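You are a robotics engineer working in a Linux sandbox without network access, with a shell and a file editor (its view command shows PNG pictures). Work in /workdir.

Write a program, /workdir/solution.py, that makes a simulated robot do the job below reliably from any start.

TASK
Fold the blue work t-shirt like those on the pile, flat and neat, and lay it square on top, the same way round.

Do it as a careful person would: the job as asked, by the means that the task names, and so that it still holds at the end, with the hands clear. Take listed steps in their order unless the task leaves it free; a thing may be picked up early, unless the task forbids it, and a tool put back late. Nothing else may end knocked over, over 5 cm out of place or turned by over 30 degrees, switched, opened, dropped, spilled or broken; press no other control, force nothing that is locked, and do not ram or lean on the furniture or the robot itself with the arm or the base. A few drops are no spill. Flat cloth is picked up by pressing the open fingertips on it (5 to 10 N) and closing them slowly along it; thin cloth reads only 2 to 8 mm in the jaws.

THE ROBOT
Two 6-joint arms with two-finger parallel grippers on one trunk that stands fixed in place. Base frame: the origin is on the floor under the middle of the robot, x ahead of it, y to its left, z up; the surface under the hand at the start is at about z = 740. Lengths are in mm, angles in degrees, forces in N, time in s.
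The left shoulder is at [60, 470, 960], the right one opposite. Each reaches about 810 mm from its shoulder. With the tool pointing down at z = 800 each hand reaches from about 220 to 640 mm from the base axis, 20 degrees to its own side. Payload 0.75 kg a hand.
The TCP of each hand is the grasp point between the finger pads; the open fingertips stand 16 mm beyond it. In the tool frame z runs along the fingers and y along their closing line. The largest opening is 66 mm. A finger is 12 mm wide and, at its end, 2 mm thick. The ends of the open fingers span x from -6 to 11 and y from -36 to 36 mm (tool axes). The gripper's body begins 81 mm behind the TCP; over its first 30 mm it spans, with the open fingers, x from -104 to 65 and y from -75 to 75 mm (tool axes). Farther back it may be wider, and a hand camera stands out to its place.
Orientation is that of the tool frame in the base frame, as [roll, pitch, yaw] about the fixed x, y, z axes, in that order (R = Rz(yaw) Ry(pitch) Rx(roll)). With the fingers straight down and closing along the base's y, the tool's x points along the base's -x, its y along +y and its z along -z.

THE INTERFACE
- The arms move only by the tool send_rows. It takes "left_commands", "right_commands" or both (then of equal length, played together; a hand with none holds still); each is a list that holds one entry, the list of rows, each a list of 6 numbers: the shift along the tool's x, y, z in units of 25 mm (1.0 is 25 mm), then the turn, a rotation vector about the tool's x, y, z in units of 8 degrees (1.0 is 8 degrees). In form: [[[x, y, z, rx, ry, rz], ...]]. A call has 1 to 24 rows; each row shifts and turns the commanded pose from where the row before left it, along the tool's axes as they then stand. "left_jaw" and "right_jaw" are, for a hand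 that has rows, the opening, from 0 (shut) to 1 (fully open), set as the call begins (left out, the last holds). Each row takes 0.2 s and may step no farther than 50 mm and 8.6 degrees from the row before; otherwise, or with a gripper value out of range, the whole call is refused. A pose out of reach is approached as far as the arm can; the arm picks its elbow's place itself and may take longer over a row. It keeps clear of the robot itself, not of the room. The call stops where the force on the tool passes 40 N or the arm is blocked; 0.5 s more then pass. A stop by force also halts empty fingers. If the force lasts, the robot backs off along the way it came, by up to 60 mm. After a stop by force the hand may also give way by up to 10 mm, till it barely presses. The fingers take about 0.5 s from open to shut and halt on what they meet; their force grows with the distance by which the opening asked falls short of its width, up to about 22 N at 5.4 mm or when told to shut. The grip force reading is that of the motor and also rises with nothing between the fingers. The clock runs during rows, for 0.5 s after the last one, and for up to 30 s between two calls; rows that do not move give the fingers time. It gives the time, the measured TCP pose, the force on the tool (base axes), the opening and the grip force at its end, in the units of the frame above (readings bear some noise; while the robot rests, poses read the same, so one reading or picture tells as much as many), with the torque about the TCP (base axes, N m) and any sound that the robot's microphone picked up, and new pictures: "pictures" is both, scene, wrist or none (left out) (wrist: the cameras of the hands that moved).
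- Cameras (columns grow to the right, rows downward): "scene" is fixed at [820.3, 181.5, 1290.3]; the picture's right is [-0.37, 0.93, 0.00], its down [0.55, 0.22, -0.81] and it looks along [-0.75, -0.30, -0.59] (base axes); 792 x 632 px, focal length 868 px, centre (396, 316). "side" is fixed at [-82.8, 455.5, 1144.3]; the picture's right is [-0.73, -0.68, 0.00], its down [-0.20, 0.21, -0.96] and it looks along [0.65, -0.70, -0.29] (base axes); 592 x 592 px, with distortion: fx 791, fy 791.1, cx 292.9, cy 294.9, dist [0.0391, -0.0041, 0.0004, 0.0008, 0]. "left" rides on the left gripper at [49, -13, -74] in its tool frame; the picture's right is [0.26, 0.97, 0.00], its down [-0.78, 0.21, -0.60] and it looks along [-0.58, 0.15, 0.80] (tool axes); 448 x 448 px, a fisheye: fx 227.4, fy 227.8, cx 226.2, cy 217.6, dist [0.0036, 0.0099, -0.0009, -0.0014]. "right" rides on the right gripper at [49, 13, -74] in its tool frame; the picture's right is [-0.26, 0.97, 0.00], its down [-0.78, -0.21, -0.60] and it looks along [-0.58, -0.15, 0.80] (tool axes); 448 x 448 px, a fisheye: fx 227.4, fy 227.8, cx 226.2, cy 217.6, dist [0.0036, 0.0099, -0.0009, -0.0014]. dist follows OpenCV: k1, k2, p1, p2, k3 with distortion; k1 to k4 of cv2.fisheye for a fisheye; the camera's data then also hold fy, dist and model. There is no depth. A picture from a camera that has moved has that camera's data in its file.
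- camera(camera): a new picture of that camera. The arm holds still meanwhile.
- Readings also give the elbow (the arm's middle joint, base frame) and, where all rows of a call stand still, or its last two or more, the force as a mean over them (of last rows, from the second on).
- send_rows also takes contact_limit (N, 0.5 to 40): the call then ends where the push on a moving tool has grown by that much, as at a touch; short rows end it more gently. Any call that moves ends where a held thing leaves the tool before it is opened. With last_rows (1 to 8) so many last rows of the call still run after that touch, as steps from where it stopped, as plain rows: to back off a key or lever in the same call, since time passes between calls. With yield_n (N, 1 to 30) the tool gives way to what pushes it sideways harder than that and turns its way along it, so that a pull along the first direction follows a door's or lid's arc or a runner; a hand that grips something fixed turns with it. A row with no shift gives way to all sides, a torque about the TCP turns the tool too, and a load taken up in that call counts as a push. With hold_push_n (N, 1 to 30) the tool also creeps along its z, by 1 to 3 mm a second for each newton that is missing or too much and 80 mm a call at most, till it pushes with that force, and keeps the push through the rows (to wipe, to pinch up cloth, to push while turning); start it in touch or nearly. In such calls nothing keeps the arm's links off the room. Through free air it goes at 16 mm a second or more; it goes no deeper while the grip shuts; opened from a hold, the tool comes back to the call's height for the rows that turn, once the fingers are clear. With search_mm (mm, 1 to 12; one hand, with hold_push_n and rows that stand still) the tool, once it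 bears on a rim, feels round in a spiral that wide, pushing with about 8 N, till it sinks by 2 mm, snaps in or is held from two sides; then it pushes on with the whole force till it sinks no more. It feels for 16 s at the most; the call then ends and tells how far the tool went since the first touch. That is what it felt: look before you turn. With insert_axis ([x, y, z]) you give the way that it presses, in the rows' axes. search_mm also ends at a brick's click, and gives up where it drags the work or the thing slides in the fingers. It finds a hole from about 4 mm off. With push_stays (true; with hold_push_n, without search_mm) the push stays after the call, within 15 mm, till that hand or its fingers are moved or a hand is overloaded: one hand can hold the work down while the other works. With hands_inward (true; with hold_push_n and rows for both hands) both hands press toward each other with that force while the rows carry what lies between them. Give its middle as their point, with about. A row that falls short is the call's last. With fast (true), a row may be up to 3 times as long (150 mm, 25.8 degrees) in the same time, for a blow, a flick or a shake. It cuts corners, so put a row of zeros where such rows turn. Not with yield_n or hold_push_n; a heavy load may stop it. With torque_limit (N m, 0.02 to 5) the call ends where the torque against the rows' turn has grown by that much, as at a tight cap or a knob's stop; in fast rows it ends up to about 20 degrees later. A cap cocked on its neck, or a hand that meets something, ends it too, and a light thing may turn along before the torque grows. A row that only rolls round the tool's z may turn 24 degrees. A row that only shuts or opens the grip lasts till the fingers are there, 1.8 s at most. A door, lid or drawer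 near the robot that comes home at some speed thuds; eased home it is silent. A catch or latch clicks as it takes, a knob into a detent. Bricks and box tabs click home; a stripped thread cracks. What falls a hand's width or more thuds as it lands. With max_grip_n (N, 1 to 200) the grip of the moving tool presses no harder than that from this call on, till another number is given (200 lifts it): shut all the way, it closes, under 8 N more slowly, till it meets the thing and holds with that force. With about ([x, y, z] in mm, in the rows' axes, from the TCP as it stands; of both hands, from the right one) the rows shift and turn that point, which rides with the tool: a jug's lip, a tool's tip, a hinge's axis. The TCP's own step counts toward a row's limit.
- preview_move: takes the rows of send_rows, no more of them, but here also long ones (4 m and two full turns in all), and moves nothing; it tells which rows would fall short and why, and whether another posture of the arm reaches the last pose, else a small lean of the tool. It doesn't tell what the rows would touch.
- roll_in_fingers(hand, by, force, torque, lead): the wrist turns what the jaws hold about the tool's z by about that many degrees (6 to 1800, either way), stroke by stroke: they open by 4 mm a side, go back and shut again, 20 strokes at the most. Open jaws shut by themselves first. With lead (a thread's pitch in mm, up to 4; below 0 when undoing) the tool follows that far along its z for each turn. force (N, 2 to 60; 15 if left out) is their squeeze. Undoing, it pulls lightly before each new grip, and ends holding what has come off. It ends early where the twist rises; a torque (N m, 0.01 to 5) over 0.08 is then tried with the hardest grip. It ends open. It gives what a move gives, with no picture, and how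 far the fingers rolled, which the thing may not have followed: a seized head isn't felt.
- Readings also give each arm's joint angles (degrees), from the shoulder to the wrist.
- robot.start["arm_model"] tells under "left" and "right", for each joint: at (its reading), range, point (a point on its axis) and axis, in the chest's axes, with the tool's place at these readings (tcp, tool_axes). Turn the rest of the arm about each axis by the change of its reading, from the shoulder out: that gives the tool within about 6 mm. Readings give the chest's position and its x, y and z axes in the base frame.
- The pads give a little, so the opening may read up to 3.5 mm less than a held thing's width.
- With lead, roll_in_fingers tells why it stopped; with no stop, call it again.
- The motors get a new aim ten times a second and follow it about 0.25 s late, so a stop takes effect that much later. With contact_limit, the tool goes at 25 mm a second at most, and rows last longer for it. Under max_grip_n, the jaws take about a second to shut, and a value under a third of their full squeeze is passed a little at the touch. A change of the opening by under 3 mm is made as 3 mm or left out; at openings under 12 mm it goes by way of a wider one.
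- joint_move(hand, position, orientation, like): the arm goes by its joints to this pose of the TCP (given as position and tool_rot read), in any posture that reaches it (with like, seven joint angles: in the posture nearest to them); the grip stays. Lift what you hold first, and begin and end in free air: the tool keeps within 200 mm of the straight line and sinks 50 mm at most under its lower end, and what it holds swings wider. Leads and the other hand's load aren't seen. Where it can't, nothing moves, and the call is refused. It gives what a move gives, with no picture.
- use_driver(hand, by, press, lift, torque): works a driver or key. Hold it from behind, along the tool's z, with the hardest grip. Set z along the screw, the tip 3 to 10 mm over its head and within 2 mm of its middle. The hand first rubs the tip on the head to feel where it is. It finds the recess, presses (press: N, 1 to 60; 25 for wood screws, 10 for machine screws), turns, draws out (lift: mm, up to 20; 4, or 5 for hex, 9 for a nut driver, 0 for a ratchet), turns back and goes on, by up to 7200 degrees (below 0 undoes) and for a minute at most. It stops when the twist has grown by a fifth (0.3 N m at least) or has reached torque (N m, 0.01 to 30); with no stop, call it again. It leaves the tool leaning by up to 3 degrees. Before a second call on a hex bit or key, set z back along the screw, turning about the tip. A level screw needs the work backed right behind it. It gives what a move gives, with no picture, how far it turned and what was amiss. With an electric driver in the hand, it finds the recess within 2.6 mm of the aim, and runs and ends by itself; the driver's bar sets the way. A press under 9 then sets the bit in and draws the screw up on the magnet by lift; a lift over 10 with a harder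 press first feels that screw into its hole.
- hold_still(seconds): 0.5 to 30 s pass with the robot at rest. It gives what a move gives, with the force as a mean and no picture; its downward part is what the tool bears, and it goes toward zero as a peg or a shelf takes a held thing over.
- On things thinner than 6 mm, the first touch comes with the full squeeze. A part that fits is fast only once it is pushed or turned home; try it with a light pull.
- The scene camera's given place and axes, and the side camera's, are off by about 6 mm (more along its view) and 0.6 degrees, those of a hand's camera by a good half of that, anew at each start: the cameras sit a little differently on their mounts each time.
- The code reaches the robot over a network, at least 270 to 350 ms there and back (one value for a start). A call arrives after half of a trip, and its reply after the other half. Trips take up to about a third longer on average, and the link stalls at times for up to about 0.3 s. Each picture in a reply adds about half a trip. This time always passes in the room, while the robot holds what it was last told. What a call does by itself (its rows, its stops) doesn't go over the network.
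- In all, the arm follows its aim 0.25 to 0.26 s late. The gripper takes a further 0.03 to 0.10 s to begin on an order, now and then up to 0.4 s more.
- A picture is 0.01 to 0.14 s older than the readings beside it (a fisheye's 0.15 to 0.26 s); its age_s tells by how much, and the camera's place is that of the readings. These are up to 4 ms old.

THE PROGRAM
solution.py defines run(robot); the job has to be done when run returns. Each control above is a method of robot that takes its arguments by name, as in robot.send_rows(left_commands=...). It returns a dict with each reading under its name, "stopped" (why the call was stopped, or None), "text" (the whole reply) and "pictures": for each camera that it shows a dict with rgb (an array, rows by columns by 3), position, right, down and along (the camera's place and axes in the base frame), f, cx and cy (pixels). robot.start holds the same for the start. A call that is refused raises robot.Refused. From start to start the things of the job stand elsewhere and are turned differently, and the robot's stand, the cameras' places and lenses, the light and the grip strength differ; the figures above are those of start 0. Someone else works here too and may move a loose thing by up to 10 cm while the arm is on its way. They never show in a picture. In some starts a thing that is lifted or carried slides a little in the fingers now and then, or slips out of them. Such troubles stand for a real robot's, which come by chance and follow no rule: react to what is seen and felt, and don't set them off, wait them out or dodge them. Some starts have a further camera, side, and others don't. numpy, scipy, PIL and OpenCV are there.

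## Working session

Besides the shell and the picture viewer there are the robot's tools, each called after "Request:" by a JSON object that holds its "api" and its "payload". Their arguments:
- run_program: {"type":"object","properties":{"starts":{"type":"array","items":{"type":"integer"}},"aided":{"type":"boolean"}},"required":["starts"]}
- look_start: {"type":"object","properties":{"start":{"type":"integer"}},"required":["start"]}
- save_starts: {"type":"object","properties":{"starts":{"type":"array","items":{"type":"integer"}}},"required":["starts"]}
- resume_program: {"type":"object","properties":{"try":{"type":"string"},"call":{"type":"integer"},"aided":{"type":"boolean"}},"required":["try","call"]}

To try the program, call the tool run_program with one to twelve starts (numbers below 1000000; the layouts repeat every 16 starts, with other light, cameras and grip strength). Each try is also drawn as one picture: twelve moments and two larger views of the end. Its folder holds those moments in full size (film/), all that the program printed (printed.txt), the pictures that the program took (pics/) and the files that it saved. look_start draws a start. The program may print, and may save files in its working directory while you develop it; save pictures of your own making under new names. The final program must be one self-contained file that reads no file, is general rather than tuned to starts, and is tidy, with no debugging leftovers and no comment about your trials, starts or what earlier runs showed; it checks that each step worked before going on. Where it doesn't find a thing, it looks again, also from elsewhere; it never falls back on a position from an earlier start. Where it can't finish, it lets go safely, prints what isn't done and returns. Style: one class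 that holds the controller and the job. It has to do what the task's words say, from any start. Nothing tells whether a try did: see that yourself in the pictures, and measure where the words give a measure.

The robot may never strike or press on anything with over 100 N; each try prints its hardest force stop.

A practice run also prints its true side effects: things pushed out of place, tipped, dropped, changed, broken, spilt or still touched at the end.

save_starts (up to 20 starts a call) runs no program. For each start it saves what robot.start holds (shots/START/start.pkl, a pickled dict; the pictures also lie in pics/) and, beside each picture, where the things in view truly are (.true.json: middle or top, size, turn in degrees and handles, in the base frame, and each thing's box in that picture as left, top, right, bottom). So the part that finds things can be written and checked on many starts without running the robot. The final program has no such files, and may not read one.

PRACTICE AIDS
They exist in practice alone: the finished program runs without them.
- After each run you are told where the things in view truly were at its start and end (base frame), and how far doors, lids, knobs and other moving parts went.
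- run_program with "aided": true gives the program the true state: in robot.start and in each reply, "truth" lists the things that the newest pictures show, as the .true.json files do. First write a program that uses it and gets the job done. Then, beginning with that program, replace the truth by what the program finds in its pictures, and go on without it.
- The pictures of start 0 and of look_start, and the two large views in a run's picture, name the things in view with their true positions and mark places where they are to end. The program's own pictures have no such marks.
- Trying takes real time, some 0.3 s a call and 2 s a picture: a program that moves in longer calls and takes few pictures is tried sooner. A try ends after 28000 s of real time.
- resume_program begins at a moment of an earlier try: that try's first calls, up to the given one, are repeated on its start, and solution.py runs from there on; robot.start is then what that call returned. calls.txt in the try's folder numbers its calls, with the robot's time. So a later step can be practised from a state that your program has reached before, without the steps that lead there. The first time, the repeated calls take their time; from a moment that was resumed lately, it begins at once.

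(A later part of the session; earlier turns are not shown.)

View /workdir/runs/011_start8/film.png

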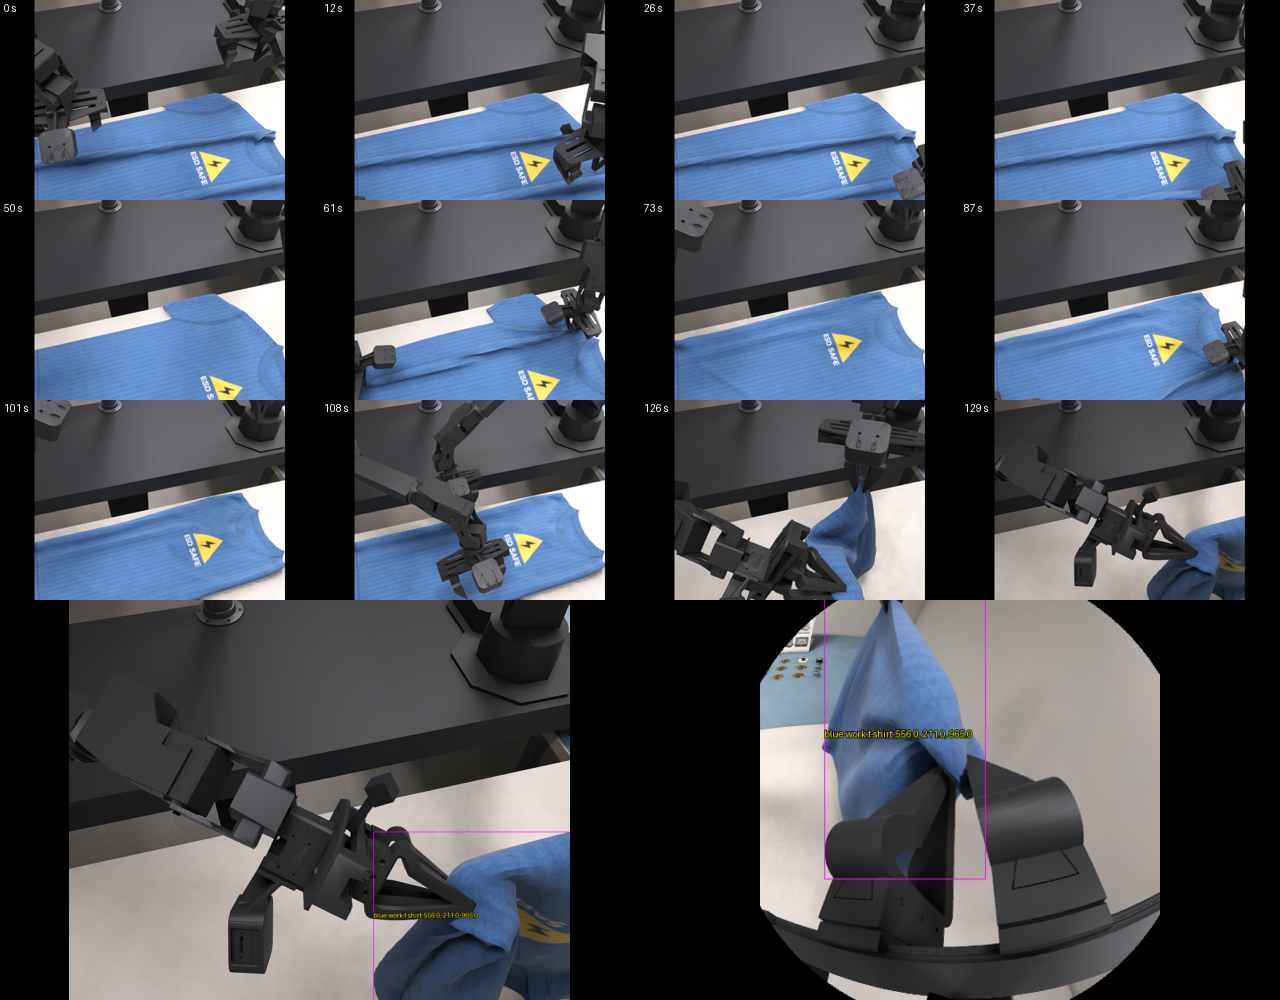

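```bash
cd /workdir; ls; ls dev runs; cat dev/build.sh; cat dev/core.py
```

```text
dev
pics
runs
shots
solution.py
start0
tmp
dev:
base0.py
build.sh
calib.py
calib2.py
core.py
devx.py
e1.py
e2.py
e3.py
e3b.py
e4.py
e5.py
e6.py
e7.py
e8.py
fake.py
job.py
off.py
see.py
sheet.py
vis.py

runs:
002_start1
003_start4
004_start13
004_start4
004_start5
004_start7
005_start0
005_start1
005_start10
005_start11
005_start2
005_start3
005_start4
005_start5
005_start6
005_start7
005_start8
005_start9
006_start1
007_start0
007_start12
007_start13
007_start3
007_start4
007_start5
007_start7
007_start9
008_start0
008_start1
008_start12
008_start13
008_start14
008_start2
008_start3
008_start4
008_start5
008_start7
008_start8
008_start9
009_start10
009_start12
009_start13
009_start5
010_start13
011_start12
011_start13
011_start4
011_start8
cd /workdir; cat dev/core.py dev/see.py dev/job.py dev/devx.py dev/$1.py > solution.py
from types import SimpleNamespace

import cv2
import numpy as np
from scipy import ndimage
from scipy.spatial import cKDTree
from scipy.spatial.transform import Rotation, Slerp

HANDS = ("left", "right")
SIDE = {"left": 1.0, "right": -1.0}
UP = np.array([0.0, 0.0, 1.0])
TABLE = 740.0
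CLOTH = TABLE + 2.0
TIP = np.array([2.5, 0.0, 16.0])
UPPER_ARM, FOREARM, HAND = 305.9, 300.0, 199.7
REACH = 586.0
GRIP = 25.0
FRONT = 262.0
PARK = 205.0
CELL = 2.5
GRID = np.stack(np.meshgrid(np.arange(170, 930, CELL), np.arange(-900, 640, CELL), indexing="ij"), -1)


def unit(v):
    v = np.asarray(v, float)
    return v / (np.linalg.norm(v, axis=-1, keepdims=True) + 1e-12)


def turn(axis, degrees):
    return Rotation.from_rotvec(np.asarray(axis, float) * np.radians(degrees)).as_matrix()


def bearing(v):
    return float(np.degrees(np.arctan2(v[1], v[0])))


def heading(degrees):
    return np.array([np.cos(np.radians(degrees)), np.sin(np.radians(degrees))])


def lifted(xy, z):
    return np.array([xy[0], xy[1], z], float)


def tool_axes(yaw=0.0, lean=0.0, toward=0.0):
    """Fingers down, turned by yaw, then leant so that they point toward the given bearing."""
    return turn(lifted(heading(toward - 90), 0), lean) @ turn(UP, yaw) @ np.diag([-1.0, 1.0, -1.0])


class Unfinished(Exception):
    """A step of the job can't be done."""


class ShirtFolder:
    def __init__(self, robot):
        self.robot = robot
        self.reading = robot.start
        self.shoulder = {h: np.array([60.0, 470.0 * SIDE[h], 960.0]) for h in HANDS}
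        self.joint_error = {h: np.zeros(6) for h in HANDS}
        self.mount_error = {c: np.zeros(6) for c in (*HANDS, "scene", "side")}
        self.aim = {h: self.read_pose(h) for h in HANDS}
        self.goal = {h: self.tip_pose(h) for h in HANDS}
        self.level = {h: 0.0 for h in HANDS}
        self.pile = self.halves = None

    # ---- kinematics

    def read_pose(self, hand):
        axes = Rotation.from_euler("xyz", self.reading[hand + "_tool_rot"], degrees=True).as_matrix()
        return np.array(self.reading[hand + "_position"], float), axes

    def joint_lines(self, hand, tcp, axes):
        """Direction of, and a point on, each joint's axis for this tool pose (elbow up)."""
        shoulder = self.shoulder[hand]
        wrist = tcp - HAND * axes[:, 2]
        span = min(np.linalg.norm(wrist - shoulder), UPPER_ARM + FOREARM - 0.1)
        out = unit(wrist - shoulder)
        across = unit(np.cross(UP, out))
        along = (span ** 2 + UPPER_ARM ** 2 - FOREARM ** 2) / (2 * span)
        elbow = shoulder + along * out + np.sqrt(UPPER_ARM ** 2 - along ** 2) * np.cross(out, across)
        forearm = unit(wrist - elbow)
        return [(UP, shoulder), (across, shoulder), (across, elbow), (forearm, wrist),
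                (unit(np.cross(forearm, axes[:, 2])), wrist), (axes[:, 2], wrist)]

    @staticmethod
    def displaced(lines, errors, position, axes):
        for (axis, point), error in zip(lines[::-1], errors[::-1]):
            rotation = turn(axis, error)
            position, axes = point + rotation @ (position - point), rotation @ axes
        return position, axes

    def true_tip(self, hand, tcp, axes):
        return self.displaced(self.joint_lines(hand, tcp, axes), self.joint_error[hand], tcp + axes @ TIP, axes)

    def tip_pose(self, hand):
        return self.true_tip(hand, *self.read_pose(hand))

    def motor_pose(self, hand, tip, axes):
        """The pose to command so that the fingertips truly come to this one."""
        tcp, rot = tip - axes @ TIP, axes
        for _ in range(3):
            rot = axes @ self.true_tip(hand, tcp, rot)[1].T @ rot
            tcp = tcp + tip - self.true_tip(hand, tcp, rot)[0]
        return tcp, rot

    def limits(self, hand, tcp, axes):
        """By how much a commanded pose overstretches the arm, and by how much it leaves the wrist too straight."""
        lines = self.joint_lines(hand, tcp, axes)
        across, elbow, forearm, wrist = lines[1][0], lines[2][1], *lines[3]
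        rise = np.degrees(np.arcsin((elbow[2] - self.shoulder[hand][2]) / UPPER_ARM))
        bend = np.degrees(np.arctan2(np.cross(forearm, axes[:, 2]) @ across, forearm @ axes[:, 2]))
        stretch = np.linalg.norm(wrist - self.shoulder[hand]) - REACH
        return max(stretch, 3 * (11.5 - rise), 2 * (bend - 118)), 12 - bend

    def reachable(self, hand, tip, axes):
        return max(self.limits(hand, *self.motor_pose(hand, tip, axes))) <= 0

    def within_reach(self, hand, tip, axes):
        """The command for this pose, with the tool leant, and at last drawn in, as far as the arm needs."""
        tcp, axes = self.motor_pose(hand, tip, axes)
        point = tcp + axes @ TIP
        out = unit((point - self.shoulder[hand]) * [1, 1, 0])
        outward, inward = turn(np.cross(out, UP), 0.5), turn(np.cross(out, UP), -0.5)
        for _ in range(400):
            stretch, straight = self.limits(hand, point - axes @ TIP, axes)
            if stretch <= 0 and straight <= 0:
                break
            if stretch > 0 and straight > -1:
                point = point - 2 * unit(point - self.shoulder[hand])
            else:
                axes = (outward if stretch > 0 else inward) @ axes
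        return point - axes @ TIP, axes

    def attains(self, hand, tip, axes):
        place, leant = self.true_tip(hand, *self.within_reach(hand, tip, axes))
        return np.linalg.norm(place - tip) < 6 and -leant[2, 2] > np.cos(np.radians(76))

    def pinch_pose(self, hand, xy, closing, height, least_lean):
        """Fingertips level on this point, closing as nearly along the given bearing as the arm's reach allows."""
        radial = bearing(lifted(xy, 0) - self.shoulder[hand])
        yaw = radial + (closing - radial) % 180 - 90
        tip = lifted(xy, height - 14)
        for share in np.linspace(0, 1, 9):
            toward = yaw + share * (radial - yaw)
            for lean in (*np.arange(least_lean, 27 + 20 * share, 2.0), *np.arange(least_lean - 2, -1, -2.0)):
                axes = tool_axes(toward, lean, toward)
                if self.reachable(hand, tip, axes) and self.reachable(hand, tip + 50 * UP, axes):
                    return lifted(xy, height), axes
        return None

    # ---- motion

    def follow(self, paths, jaw=None, hold=0, pictures=None, **options):
        """Plays true fingertip poses, one list a hand and all equally long, a row each."""
        aims = {h: [self.aim[h]] + [self.within_reach(h, *pose) for pose in path] for h, path in paths.items()}
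        steps = {h: [self.aim[h]] for h in paths}
        for i in range(len(next(iter(paths.values())))):
            count = max(self.rows_needed(a[i], a[i + 1], 49.0) for a in aims.values())
            for hand, a in aims.items():
                steps[hand] += self.between(a[i], a[i + 1], count)
        rows = {hand: [] for hand in paths}
        for hand, poses in steps.items():
            for (p, r), (q, s) in zip(poses, poses[1:]):
                spin = np.degrees(Rotation.from_matrix(r.T @ s).as_rotvec())
                rows[hand].append(np.r_[r.T @ (q - p) / 25, spin / 8].round(5).tolist())
            rows[hand] += [[0.0] * 6] * hold
            self.aim[hand], self.goal[hand] = poses[-1], paths[hand][-1]
        total = len(next(iter(rows.values())))
        for first in range(0, total, 24):
            call = dict(options)
            for hand in paths:
                call[hand + "_commands"] = [rows[hand][first:first + 24]]
                if jaw is not None:
                    call[hand + "_jaw"] = jaw
            if pictures and first + 24 >= total:
                call["pictures"] = pictures
            self.reading = self.robot.send_rows(**call)
            if self.reading["stopped"] or "out of reach" in self.reading["text"]:
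                for hand in paths:
                    self.aim[hand], self.goal[hand] = self.read_pose(hand), self.tip_pose(hand)
                return False
        return True

    @staticmethod
    def rows_needed(a, b, step, spin=8.4):
        angle = np.degrees(Rotation.from_matrix(a[1].T @ b[1]).magnitude())
        return max(1, int(np.ceil(max(np.linalg.norm(b[0] - a[0]) / step, angle / spin))))

    @staticmethod
    def between(a, b, count):
        shares = np.arange(1, count + 1) / count
        axes = Slerp([0, 1], Rotation.from_matrix([a[1], b[1]]))(shares).as_matrix()
        return [(a[0] + (b[0] - a[0]) * s, r) for s, r in zip(shares, axes)]

    def move(self, *legs, step=42.0, **options):
        """Goes straight through the given poses; each leg is a dict from hand to pose."""
        paths = {hand: [] for hand in legs[0]}
        at = {hand: self.goal[hand] for hand in paths}
        for leg in legs:
            count = max(self.rows_needed(at[h], leg[h], step, 7.8) for h in paths)
            for hand in paths:
                paths[hand] += self.between(at[hand], leg[hand], count)
            at = leg
        return self.follow(paths, **options)

    def shifted(self, hands, shift):
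        return {h: (self.goal[h][0] + shift, self.goal[h][1]) for h in hands}

    # ---- pictures

    @staticmethod
    def rays(picture, pixels):
        a = (pixels[:, 0] - picture["cx"]) / picture["f"]
        b = (pixels[:, 1] - picture["cy"]) / picture.get("fy", picture["f"])
        k = picture.get("dist")
        if picture.get("model") == "fisheye":
            radius = np.hypot(a, b) + 1e-9
            angle = radius
            for _ in range(5):
                angle = radius / np.polyval([k[3], k[2], k[1], k[0], 1], angle ** 2)
            return np.stack([np.sin(angle) * a / radius, np.sin(angle) * b / radius, np.cos(angle)], 1)
        if k is not None and len(a):
            a, b = cv2.undistortPoints(np.stack([a, b], 1)[:, None], np.eye(3), np.array(k, float))[:, 0].T
        return unit(np.stack([a, b, np.ones_like(a)], 1))

    def views(self):
        """The pictures of the last reply, each with what is needed to place its camera."""
        found = []
        for name, picture in self.reading["pictures"].items():
            view = dict(name=name, picture=picture, play=np.zeros(6), origin=np.array(picture["position"], float),
                        axes=np.array([picture["right"], picture["down"], picture["along"]], float).T)
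            view["colours"] = self.colours(picture)
            if name in HANDS:
                view["lines"] = self.joint_lines(name, *self.read_pose(name))
            if view["colours"]:
                found.append(view)
        return found

    def camera_pose(self, view):
        error = self.mount_error[view["name"]]
        origin, axes = view["origin"] + view["axes"] @ error[:3], view["axes"] @ turn(error[3:], 1.0)
        if "lines" in view:
            return self.displaced(view["lines"], self.joint_error[view["name"]] + view["play"], origin, axes)
        return origin, axes

    def on_plane(self, view, rays, height=CLOTH):
        origin, axes = self.camera_pose(view)
        d = rays @ axes.T
        return origin[:2] + d[:, :2] * ((height - origin[2]) / np.minimum(d[:, 2], -1e-3))[:, None]

    def pixels(self, view, points):
        """Where points of the room lie in a hand camera's picture."""
        picture = view["picture"]
        origin, axes = self.camera_pose(view)
        x, y, z = np.moveaxis((points - origin) @ axes, -1, 0)
        radius = np.hypot(x, y) + 1e-9
        angle = np.arctan2(radius, z)
        scale = angle * np.polyval([*picture["dist"][::-1], 1], angle ** 2) / radius
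        return picture["cx"] + picture["f"] * scale * x, picture["cy"] + picture["fy"] * scale * y

    @staticmethod
    def colours(picture):
        """How much each pixel is cloth rather than table, and print rather than cloth; None if no cloth shows."""
        image = cv2.GaussianBlur(picture["rgb"].astype("f4"), (0, 0), 0.8)
        red, green, blue = image.transpose(2, 0, 1)
        total = red + green + blue + 30
        inside = np.zeros(red.shape, bool)
        inside[3:-3, 3:-3] = True
        if picture.get("model") == "fisheye":
            v, u = np.indices(red.shape)
            inside &= np.hypot(u - picture["cx"], v - picture["cy"]) < 238
        blueness, yellowness = blue - red, (red + green) / 2 - blue
        sure = (blueness / total > 0.12) & (blue > 70) & inside
        if sure.sum() < 200:
            return None
        cloth = np.median(image[sure], 0)
        light = (blueness / total < 0.03) & (green > 1.15 * cloth[1]) & inside
        if light.sum() < 200:
            return None
        table = np.median(image[light], 0)
        shirt = (blueness / total > 0.09) & (blue > 0.4 * cloth[2])
        tint = (green - blue) / total
        yellow = (tint > np.median(tint[light]) + 0.035) & (red > 110)
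        labels = ndimage.label(yellow)[0]
        surrounded = ndimage.grey_closing(shirt, size=(61, 1)) | ndimage.grey_closing(shirt, size=(1, 61))
        yellow &= (np.bincount(labels.ravel(), surrounded.ravel()) > 0.6 * np.bincount(labels.ravel()))[labels]
        low = (cloth[0] + cloth[1]) / 2 - cloth[2]
        high = np.median(yellowness[yellow & inside]) if (yellow & inside).sum() > 30 else np.inf
        return SimpleNamespace(
            cloth=(blueness - table[2] + table[0]) / (cloth[2] - cloth[0] - table[2] + table[0]),
            print=(yellowness - low) / (high - low) * ndimage.binary_dilation(yellow, iterations=2),
            blue=shirt, table=(green > 0.72 * table[1]) & (blueness / total < 0.04) & ~yellow,
            dark=(blue < 0.6 * cloth[2]) & (red < 0.45 * table[0]) & (blueness / total < 0.09), inside=inside)

    @staticmethod
    def edges(colours):
        """Sub-pixel points on the cloth's outline (kind 0) and the print's (kind 1), with outward normals."""

        def at(field, points):
            return ndimage.map_coordinates(field.astype("f4"), points.T[::-1], order=1, mode="nearest")

        found = [(np.zeros(0), np.zeros((0, 2)), np.zeros((0, 2)))]
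        for kind, field in enumerate((colours.cloth, colours.print)):
            contours = cv2.findContours((field > 0.5).astype("u1"), cv2.RETR_EXTERNAL, cv2.CHAIN_APPROX_NONE)[0]
            contours = [c[:, 0] for c in contours if len(c) > 40]
            if not contours:
                continue
            points = np.vstack(contours)[::3].astype(float)
            dv, du = np.gradient(cv2.GaussianBlur(field, (0, 0), 1.5))
            normals = -unit(np.stack([at(du, points), at(dv, points)], 1))
            profile = np.stack([at(field, points + normals * s) for s in np.arange(-4, 4.1, 0.5)], 1)
            high, low = profile[:, :2].mean(1, keepdims=True), profile[:, -2:].mean(1, keepdims=True)
            points += normals * (np.clip((profile - low) / (high - low + 1e-6), 0, 1).sum(1, keepdims=True) / 2 - 4.25)
            outer, inner = points + 4 * normals, points - 4 * normals
            good = at(colours.inside, outer) * at(colours.inside, inner) > 0.99
            good &= (at(colours.blue, outer) if kind else at(colours.table, outer) * at(colours.blue, inner)) > 0.9
            found.append((np.full(good.sum(), kind), points[good], normals[good]))
        return tuple(np.concatenate(part) for part in zip(*found))

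    def calibrate(self, views, wanted):
        """Fits the joints' zero errors and the cameras' mounts so that all views show the shirt in one place."""
        used = []
        for view in views:
            kind, pixels, normals = self.edges(view["colours"])
            rays = self.rays(view["picture"], pixels)
            xy = self.on_plane(view, rays)
            keep = (rays @ view["axes"][2] < -0.35) & wanted(xy)
            if keep.sum() > 15:
                pixels, normals = pixels[keep], normals[keep]
                steps = (0, normals[:, ::-1] * [1, -1], normals)
                used.append((view, kind[keep], [self.rays(view["picture"], pixels + s) for s in steps]))
        unknowns = [(self.joint_error[h], i, s) for h in HANDS for i, s in enumerate((0.8, 0.6, 0.7, 3, 3, 3))]
        for name, error in self.mount_error.items():
            spread = (2, 2, 2, 0.25, 0.25, 0.25) if name in HANDS else (3.5, 3.5, 6, 0.35, 0.35, 0.35)
            unknowns += [(error, i, s) for i, s in enumerate(spread)]
        unknowns += [(v["play"], i, 0.25) for v, _, _ in used if "lines" in v for i in (3, 4, 5)]
        firmness = np.array([s for _, _, s in unknowns], float) ** -2
        for gate in (60, 45, 30, 20, 12, 8, 6, 5):
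            seen = []
            for view, kind, (rays, along, outward) in used:
                xy = self.on_plane(view, rays)
                normals = unit(self.on_plane(view, along) - xy)[:, ::-1] * [1, -1]
                pixel = np.sum(normals * (self.on_plane(view, outward) - xy), 1)
                normals *= np.sign(pixel)[:, None]
                slope = np.zeros((len(xy), 2, len(unknowns)))
                own = (self.joint_error.get(view["name"]), self.mount_error[view["name"]], view["play"])
                for k, (array, i, _) in enumerate(unknowns):
                    if any(array is a for a in own):
                        array[i] += 1e-3
                        slope[:, :, k] = (self.on_plane(view, rays) - xy) / 1e-3
                        array[i] -= 1e-3
                keys = np.c_[xy, normals * gate * 1.2, kind * 1000]
                seen.append((xy, normals, 0.5 + 0.3 * pixel ** 2, slope, keys, cKDTree(keys)))
            matrix, push = np.diag(firmness), -firmness * [a[i] for a, i, _ in unknowns]
            gaps = []
            for first in seen:
                for second in seen:
                    if first is second:
                        continue
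                    distance, j = second[5].query(first[4], distance_upper_bound=gate + 3)
                    i = np.flatnonzero(np.isfinite(distance))
                    j = j[i]
                    gap = np.sum((first[0][i] - second[0][j]) * second[1][j], 1)
                    rows = np.einsum("na,nak->nk", second[1][j], first[3][i] - second[3][j])
                    noise = first[2][i] + second[2][j]
                    weight = 1 / (noise * (1 + gap ** 2 / (noise + (gate / 4) ** 2)) * 3 * len(seen))
                    matrix += (rows.T * weight) @ rows
                    push -= (rows.T * weight) @ gap
                    gaps.append(gap)
            for (array, i, _), change in zip(unknowns, np.linalg.solve(matrix, push)):
                array[i] += change
        self.goal = {h: self.true_tip(h, *self.aim[h]) for h in HANDS}
        gaps = np.concatenate(gaps)
        return len(gaps), np.median(np.abs(gaps))
```

```bash
cd /workdir; cat dev/see.py; cat dev/job.py
```

```text
    # ---- finding the shirts

    def prints_in(self, view):
        """The ray through the middle of each whole chest print in a picture."""
        colours = view["colours"]
        labels = ndimage.label(ndimage.binary_fill_holes(ndimage.binary_closing(colours.print > 0.5)))[0]
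        found = []
        for label in np.flatnonzero(np.bincount(labels.ravel())[1:] > 40) + 1:
            blob = labels == label
            ring = ndimage.binary_dilation(blob, iterations=4) & ~ndimage.binary_dilation(blob)
            rays = self.rays(view["picture"], np.argwhere(blob)[:, ::-1].astype(float))
            hull = cv2.moments(cv2.convexHull(self.on_plane(view, rays).astype("f4")))
            if colours.inside[ring].all() and colours.dark[ring].mean() < 0.02 and 1500 < hull["m00"] < 7500:
                middle = lifted(np.array([hull["m10"], hull["m01"]]) / hull["m00"], CLOTH)
                found.append(unit(middle - self.camera_pose(view)[0]))
        return found

    def prints(self, views, height, doubt):
        """The places of the chest prints, whose height is known to within the given doubt."""
        groups = []
        for view in (v for v in views if v["name"] in HANDS):
            origin = self.camera_pose(view)[0]
            for ray in (r for r in self.prints_in(view) if r[2] < -0.5):
                spot = origin + ray * (height - origin[2]) / ray[2]
                group = next((g for g in groups if np.linalg.norm(g[0][2] - spot) < 150), None)
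                if group is None:
                    groups.append(group := [])
                group.append((origin, ray, spot))
        places = []
        for group in groups:
            matrix, push = np.outer(UP, UP) * (2 / doubt) ** 2, height * UP * (2 / doubt) ** 2
            for origin, ray, _ in group:
                across = (np.eye(3) - np.outer(ray, ray)) * ray[2] ** 2
                matrix, push = matrix + across, push + across @ origin
            places.append(np.linalg.solve(matrix, push))
        return places

    def top_view(self, views, height):
        """The cloth and the prints on a grid at this height, each cell from the steepest clear views."""
        points = np.dstack([GRID, np.full(GRID.shape[:2], height)])
        total = np.zeros(points.shape)
        for view in (v for v in views if v["name"] in HANDS):
            colours = view["colours"]
            hidden = ndimage.binary_dilation(ndimage.binary_opening(colours.dark, iterations=2), iterations=3)
            layers = np.dstack([colours.cloth * ~hidden, colours.print, colours.inside * np.where(hidden, 0.01, 1)])
            u, v = self.pixels(view, points)
            layers = cv2.remap(layers.astype("f4"), u.astype("f4"), v.astype("f4"), cv2.INTER_LINEAR)
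            weight = layers[..., 2] ** 4 * unit(self.camera_pose(view)[0] - points)[..., 2] ** 14
            total += np.dstack([layers[..., 0], layers[..., 1], np.ones_like(weight)]) * weight[..., None]
        return total[..., 0] / (total[..., 2] + 1e-60) > 0.5, total[..., 1] / (total[..., 2] + 1e-60) > 0.5

    def piece_at(self, views, place, radius, without=None):
        """The garment that bears the print at this place: its axes, and its outline measured from the print."""
        cloth, yellow = self.top_view(views, (place[2] + max(CLOTH, place[2] - 16)) / 2)
        distance = np.linalg.norm(GRID - place[:2], axis=-1)
        yellow = ndimage.binary_fill_holes(yellow & (distance < 90))
        cloth = ndimage.binary_fill_holes(cloth | (distance < 90)) & (distance < radius)
        if without is not None:
            cloth &= ~self.covers(without, GRID, 8)
        labels = ndimage.label(ndimage.binary_opening(cloth, iterations=3))[0]
        mask = (labels == labels.flat[np.argmin(distance)]) & cloth
        if yellow.sum() < 100 or mask.sum() * CELL ** 2 < 50000:
            return None
        rim = GRID[mask & ~ndimage.binary_erosion(mask)]

        def straightness(angle):
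            spread = [rim @ heading(angle + quarter) for quarter in (0, 90)]
            counts = [np.bincount(((s - s.min()) * 2).astype(int)).astype(float) for s in spread]
            return sum(np.sum(ndimage.gaussian_filter1d(c, 5, mode="constant") ** 2) for c in counts)

        angle = max(np.arange(0, 90, 2.0), key=straightness)
        angle = max(angle + np.arange(-2, 2.1, 0.2), key=straightness)
        chest = place[:2] - GRID[mask].mean(0)
        triangle = GRID[yellow] @ [1, 1j]
        points_to = np.angle(np.sum((triangle - triangle.mean()) ** 3))
        angle = max(angle + np.arange(-180, 180, 90), key=lambda a: (
            chest @ heading(a) if np.linalg.norm(chest) > 80 else np.cos(points_to - 3 * np.radians(a))))
        piece = SimpleNamespace(mark=place[:2], top=place[2], angle=angle, up=heading(angle), right=heading(angle - 90))
        piece.cells = (GRID[mask] - piece.mark) @ np.array([piece.up, piece.right]).T
        piece.low, piece.high = self.extent(piece, 0, -100, 100)[0], np.percentile(piece.cells[:, 0], 99.97) + 2
        piece.sides = self.extent(piece, 1, piece.low + 30, piece.high - 70)
        piece.length, piece.width = piece.high - piece.low, np.ptp(piece.sides)
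        piece.middle = self.spot(piece, (piece.low + piece.high) / 2, piece.sides.mean())
        return piece

    @staticmethod
    def extent(piece, axis, low, high):
        """The outline's usual least and greatest value on one axis (0 up, 1 right), within a band on the other."""
        band = np.floor((piece.cells[:, 1 - axis] - low) / (2 * CELL)).astype(int)
        rows = [piece.cells[band == i, axis] for i in range(int((high - low) / (2 * CELL)))]
        ends = [(row.min() - CELL / 2, row.max() + CELL / 2) for row in rows if len(row)]
        return np.median(ends, 0) if ends else np.zeros(2)

    @staticmethod
    def spot(piece, up, right):
        return piece.mark + up * piece.up + right * piece.right

    @staticmethod
    def covers(piece, points, margin):
        offset = points - piece.middle
        return ((np.abs(offset @ piece.up) < piece.length / 2 + margin)
                & (np.abs(offset @ piece.right) < piece.width / 2 + margin))

    # ---- looking

    def eye_pose(self, hand, xy, yaw):
        """A pose whose camera has a clear view of the table around this point."""
        out = bearing(lifted(xy, 0) - self.shoulder[hand])
        for lean in range(0, 60, 2):
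            axes = tool_axes(yaw, lean, out)
            tip = lifted(xy, CLOTH) - 390 * axes[:, 2]
            if self.reachable(hand, tip, axes):
                break
        return tip, axes

    def look(self, poses):
        self.move(poses, hold=2, jaw=1.0, pictures="wrist")
        return self.views()

    def look_down(self, places, yaws=(0, 65)):
        if self.goal[next(iter(places))][1][1, 1] < 0.8:
            yaws = yaws[::-1]
        return [view for yaw in yaws for view in self.look(
            {hand: self.eye_pose(hand, xy, -SIDE[hand] * yaw) for hand, xy in places.items()})]

    def find(self, name, places, near, height, doubt=3, radius=265, without=None, views=()):
        """Measures the garment whose print is near the given point, looking from elsewhere until it shows."""
        views = list(views)
        for shift, yaws in (((0, 0), (0, 65)), ((-60, 90), (30, -25)), ((60, -90), (50, -10))):
            if places:
                views += self.look_down({hand: np.add(xy, shift) for hand, xy in places.items()}, yaws)
            marks = [p for p in self.prints(views, height, doubt) if np.linalg.norm(p[:2] - near) < 220]
            if marks:
                piece = self.piece_at(views, min(marks, key=lambda p: np.linalg.norm(p[:2] - near)), radius, without)
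                if piece:
                    piece.views = views
                    return piece
        raise Unfinished(f"I can't make out the {name}")

    def find_open(self, shirt, shift):
        """Measures the shirt while it is at its full length."""
        middle = shirt.middle + shift
        places = {hand: middle + SIDE[hand] * 215 * shirt.up for hand in HANDS}
        return self.find("shirt", places, shirt.mark + shift, CLOTH + 4, radius=620, without=self.pile)

    def find_folded(self, name, middle, height, **options):
        hand = "left" if middle[1] > 0 else "right"
        return self.find(name, {hand: middle}, middle, height, **options)

    def survey(self):
        """Finds the shirt and the pile, and learns the arms' and cameras' errors from the pictures."""
        views = self.views()
        for x, y, z, yaw, lean in ((380, 230, 1090, 0, -8), (500, 200, 980, 45, 10), (380, 250, 920, 75, 0),
                                   (560, 230, 920, -10, 15), (440, 450, 1110, 0, 0)):
            views += self.look({h: (np.array([x, SIDE[h] * y - 30, z]), tool_axes(-SIDE[h] * yaw, lean)) for h in HANDS})
        for x, y in ((400, 330), (560, 560), (330, 620), (None, None)):
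            marks = sorted(self.prints(views, TABLE + 20, 10), key=lambda p: abs(p[1]))
            if len(marks) >= 2:
                break
            if x is None:
                raise Unfinished("I can't find both the shirt and the pile")
            views += self.look_down({hand: (x, SIDE[hand] * y) for hand in HANDS})
        shirt, pile = marks[0][:2], marks[1][:2]
        way, apart = unit(shirt - pile), np.linalg.norm(shirt - pile)
        self.calibrate(views, lambda xy: np.abs((xy - pile) @ way - (apart + 460) / 2) < (apart + 140) / 2)
        self.pile = self.find_folded("pile", pile, TABLE + 30, doubt=20, views=views)
        return self.find("shirt", None, shirt, CLOTH, radius=620, without=self.pile, views=views)

    # ---- handling cloth

    def pinch(self, spots, closing, surface=CLOTH, still=None, opening=1.0, lean=0):
        """Presses the open fingertips on the cloth and closes them; the side toward `still` is not drawn in."""
        poses = {hand: self.pinch_pose(hand, xy, closing, surface, lean) for hand, xy in spots.items()}
        if any(pose is None for pose in poses.values()):
            raise Unfinished("the shirt lies out of reach")
        rim = {hand: 8.5 * abs(axes[2, 0]) for hand, (_, axes) in poses.items()}
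        hands, drift = list(poses), {hand: 0.0 for hand in poses}

        def over(height):
            return {h: (poses[h][0] + UP * (self.level[h] + rim[h] + height) - drift[h], poses[h][1]) for h in hands}

        self.move(over(80), jaw=opening)
        for push in (8, 10, 12):
            self.move(over(26), jaw=opening)
            drift = {h: (self.tip_pose(h)[0] - self.goal[h][0]) * [1, 1, 0] for h in poses}
            self.move(over(-4), step=14)
            for _ in range(3):
                lack = {h: np.clip((push - self.reading[h + "_wrist_force"][2]) / 1.2, 0, 5) for h in hands}
                if max(lack.values()) < 1.2:
                    break
                self.move({h: (self.goal[h][0] - UP * lack[h], self.goal[h][1]) for h in hands})
            if surface == CLOTH:
                self.level.update({h: np.clip(self.tip_pose(h)[0][2] - rim[h] - CLOTH, -8, 8) for h in hands})
            toward = {h: lifted(still[h], 0) if still else np.zeros(3) for h in hands}
            slide = {h: toward[h] * abs(toward[h] @ poses[h][1][:, 1]) * 33 * opening for h in hands}
            if max(np.linalg.norm(s) for s in slide.values()) > 8:
                for share in (2 / 3, 1 / 3, 0):
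                    self.move({h: (self.goal[h][0] + slide[h] / 3, self.goal[h][1]) for h in hands},
                              step=6, jaw=opening * share, max_grip_n=GRIP)
                self.move(self.shifted(hands, 0), jaw=0, max_grip_n=GRIP)
            else:
                self.move(self.shifted(hands, -0.3 * UP), step=0.05, jaw=0, max_grip_n=GRIP)
            for hand in hands:
                self.goal[hand] = lifted(self.goal[hand][0] + drift[hand], surface), self.goal[hand][1]
            hands = [hand for hand in hands if not self.holds(hand)]
            if not hands:
                return
            self.move(over(25))
        raise Unfinished("the fingers don't catch the cloth")

    def holds(self, hand):
        return 1.3 < self.reading[hand + "_gripper_width"] < 25

    def carry(self, legs, step):
        if not self.move(*legs, step=step) or not all(self.holds(hand) for hand in HANDS):
            raise Unfinished("the cloth slipped or the arms were stopped: " + str(self.reading["stopped"]))

    def release(self, away, opening=0.3):
        away = lifted(away, 0)
        self.move(self.shifted(HANDS, 0.2 * UP), step=0.1, jaw=opening)
        self.move(self.shifted(HANDS, 25 * away + 10 * UP), self.shifted(HANDS, 40 * away + 70 * UP), step=25)

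    def sweep(self, way, legs, stretch=0.0, step=28):
        """Carries the pinched cloth through (distance along the way, height) points, held taut by the stretch."""
        grips = dict(self.goal)
        apart = unit(grips["left"][0] - grips["right"][0])[:2] * stretch
        self.carry([{h: (lifted(tip[:2] + far * way + SIDE[h] * apart, CLOTH + self.level[h] + high), axes)
                     for h, (tip, axes) in grips.items()} for far, high in legs], step)

    def hang_and_lay(self, angle, edge, laid_angle, surface, halves):
        """Lifts the shirt by its cross fold and lays it down, collar on top, with the hands ending at the edge."""
        grips = dict(self.goal)
        middle = (grips["left"][0] + grips["right"][0]) / 2
        span = np.linalg.norm(grips["left"][0] - grips["right"][0]) + self.V["taut"]
        collar, hem = halves

        def held(xy, facing, z, lean):
            return {h: (lifted(xy + SIDE[h] * span / 2 * heading(facing + 90), z + self.level[h]),
                        tool_axes(bearing(axes[:, 1]) - 90 + facing - angle, lean, facing - SIDE[h] * 90))
                    for h, (_, axes) in grips.items()}

        way, top = heading(laid_angle), surface + collar + 12
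        far = next((d for d in np.arange(collar - self.V["short"], 200, -5) if all(
            self.attains(h, *pose) for h, pose in held(edge + d * way, laid_angle, top, 10).items())), 200)
        start = edge + far * way
        rise = (start - middle[:2]) * [1, 0]
        self.carry([held(middle[:2] + 0.1 * rise, angle, middle[2] + 60, 22),
                    held(middle[:2] + 0.6 * rise, angle, top - 30, 22), held(start, laid_angle, top, 10)], 30)
        self.note("hung", far=far)
        self.carry([held(start - 8 * way, laid_angle, surface + hem - 10, 10),
                    held(edge + 30 * way, laid_angle, surface + 34, 0),
                    held(edge, laid_angle, surface + self.V["end"], 0)], 24)
        self.note("laid")
        self.release(self.V["away"] * way, self.V["open"])

    # ---- the steps of the job

    def spread(self, shirt):
        """Draws the far side outward, which pulls the ridges flat."""
        hem_corner = self.extent(shirt, 1, shirt.low + 10, shirt.low + 70)[1]
        self.pinch({"left": self.spot(shirt, shirt.high - 105, shirt.sides[1] - 42),
                    "right": self.spot(shirt, shirt.low + 30, hem_corner - 35)}, shirt.angle - 90)
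        self.sweep(shirt.right, ((10, 35), (105, 30)), step=25)
        self.release((0, 0), opening=0.6)
        return self.find_open(shirt, 50 * shirt.right)

    def fold_near_side(self, shirt):
        """Lifts the near fold line and draws it toward the robot, so that the near side falls under."""
        line = -self.pile.width / 2 + self.V["near"]
        spots = {"left": self.spot(shirt, shirt.high - 60, line), "right": self.spot(shirt, shirt.low + 25, line)}
        self.pinch(spots, shirt.angle - 90)
        end = FRONT - (spots["left"][0] + spots["right"][0]) / 2
        self.sweep(shirt.right, ((30, 70), (end + 235, 225), (end + 30, 30), (end, 14)), stretch=9)
        self.release(-0.3 * shirt.right)
        return self.find_open(shirt, (end + 30) * shirt.right)

    def fold_far_side(self, shirt):
        """The same from the other side, at the pile's width from the first fold."""
        spots = {}
        for hand, at, band in (("left", shirt.high - 60, shirt.high - 170), ("right", shirt.low + 25, shirt.low + 30)):
            spots[hand] = self.spot(shirt, at, self.extent(shirt, 1, band, band + 90)[0] + self.pile.width)
        self.pinch(spots, shirt.angle - 90, still={hand: -shirt.right for hand in HANDS})
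        end = np.mean([(spots[h] - self.goal[h][0][:2]) @ shirt.right for h in HANDS]) - 30
        self.sweep(shirt.right, ((end - 30, 60), (end - 150, 205), (end - 15, 45), (end + self.V["drag"], 16)), 10, 27)
        self.release(0.6 * shirt.right)
        return self.find_open(shirt, -50 * shirt.right)

    def fold_across(self, strip):
        """Folds the hem half under and sets the shirt down on the left, turned like the pile."""
        line = self.pile.low - self.V["fold"]
        near, far = self.extent(strip, 1, line - 40, line + 40)
        self.halves = strip.high - line - 20, line - strip.low - 20
        self.pinch({"left": self.spot(strip, line, near + 25), "right": self.spot(strip, line, far - 25)},
                   strip.angle, still={"left": strip.right, "right": -strip.right}, lean=18)
        edge = np.array([FRONT + 5, PARK])
        self.hang_and_lay(strip.angle, edge, 0, CLOTH + 4, self.halves)
        return self.find_folded("folded shirt", edge + [160, 0], TABLE + 16)

    def push_pile(self, pile, middle, angle):
        """Pushes the pile by one side toward this place, as far as one arm can, and returns where it should be.

        The fingertips slip if they push more than a little askew, so the rest of the offset is steered in a bow.
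        """
        way = middle - pile.middle
        ahead, depth = max(((pile.angle + 90, pile.width), (pile.angle - 90, pile.width), (pile.angle, pile.length)),
                           key=lambda face: way @ heading(face[0]))
        length = max(way @ heading(ahead), 1.0)
        last_turn = np.clip(angle - pile.angle, -0.07 * length, 0.07 * length)
        askew = np.degrees(np.arctan2(way @ heading(ahead + 90), length)) - last_turn / 2
        slip = np.clip(askew, -9, 9)
        bow = np.clip((askew - slip) * np.pi / 2, -length / 30, length / 30)
        shares = np.linspace(0, 1, int(length / self.V["pstep"]) + 2)
        facings = ahead + last_turn * shares + bow * np.sin(np.pi * shares)
        track = np.vstack([[0, 0], np.cumsum(heading((facings[1:] + facings[:-1]) / 2 + slip).T, 0)])
        track = pile.middle + track * length / (track[-1] @ heading(ahead))

        def pose(hand, i, back=0.0, height=0.0):
            behind = (depth / 2 + self.V["touch"]) * heading(facings[i] + slip) / np.cos(np.radians(slip))
            tip = lifted(track[i] - behind - back * heading(facings[i]), TABLE + 13 + self.level[hand] + height)
            return tip, tool_axes(facings[i], self.V["plean"], facings[i])

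        def strain(hand, i, back=0.0):
            return self.limits(hand, *self.motor_pose(hand, *pose(hand, i, back)))[0]

        hand = min(HANDS, key=lambda h: max(strain(h, 0, 28), strain(h, min(5, len(track) - 1))))
        other = HANDS[hand == "left"]
        last = max(i for i in range(len(track)) if i == 0 or strain(hand, i) < 25)
        self.move({hand: pose(hand, 0, 28, 110), other: self.rest_pose(other)}, jaw=1.0)
        self.move({hand: pose(hand, 0, 28)}, step=30)
        self.follow({hand: [pose(hand, 0, 14)] + [pose(hand, i) for i in range(last + 1)]}, hold=1)
        self.move({hand: pose(hand, last, 30, 5)}, {hand: pose(hand, last, 45, 110)}, step=30)
        self.note("pushed", hand=hand, last=(last, len(track)), slip=slip, bow=bow, expect=track[last], facing=facings[last])
        return track[last]

    def rest_pose(self, hand):
        return np.array([380.0, 380.0 * SIDE[hand], 1080.0]), tool_axes()

    def slide_pile(self, pile, middle, angle, slack, without=None):
        for _ in range(4):
            if np.all(np.abs(middle - pile.middle) < slack):
                break
            expected = self.push_pile(pile, middle, angle)
            pile = self.find_folded("pile", expected, pile.top, without=without)
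        return pile

    def stack(self, shirt, pile):
        """Takes the folded shirt by its fold and lays it on the pile."""
        near, far = self.extent(shirt, 1, shirt.low + 20, shirt.low + 100)
        spots = {}
        for hand, at in (("left", near + 27), ("right", far - 27)):
            spots[hand] = self.spot(shirt, self.extent(shirt, 0, at - 10, at + 25)[0] + self.V["inset"], at)
        self.pinch(spots, shirt.angle, shirt.top - 12, opening=self.V["opening"], lean=20)
        edge = self.spot(pile, pile.low + self.V["edge"], pile.sides.mean())
        self.hang_and_lay(shirt.angle, edge, pile.angle, pile.top + 8, self.halves)
        return self.find_folded("stacked shirt", pile.middle, pile.top + 16, doubt=6)

    def work(self):
        shirt = self.survey()
        shirt = self.spread(shirt)
        shirt = self.fold_near_side(shirt)
        shirt = self.fold_far_side(shirt)
        shirt = self.fold_across(shirt)
        self.finish(shirt)

    def finish(self, shirt):
        home = self.find_folded("pile", self.pile.middle, self.pile.top)
        bench = np.array([FRONT - 20 + home.length / 2, shirt.middle[1] - home.width - 35])
        pile = self.slide_pile(home, bench, 0, (35, 25), shirt)
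        shirt = self.find_folded("folded shirt", shirt.middle, shirt.top, without=pile)
        stack = self.stack(shirt, pile)
        self.slide_pile(stack, home.middle + stack.middle - pile.middle, home.angle + stack.angle - pile.angle, (25, 20))
        self.move({hand: self.rest_pose(hand) for hand in HANDS})
```

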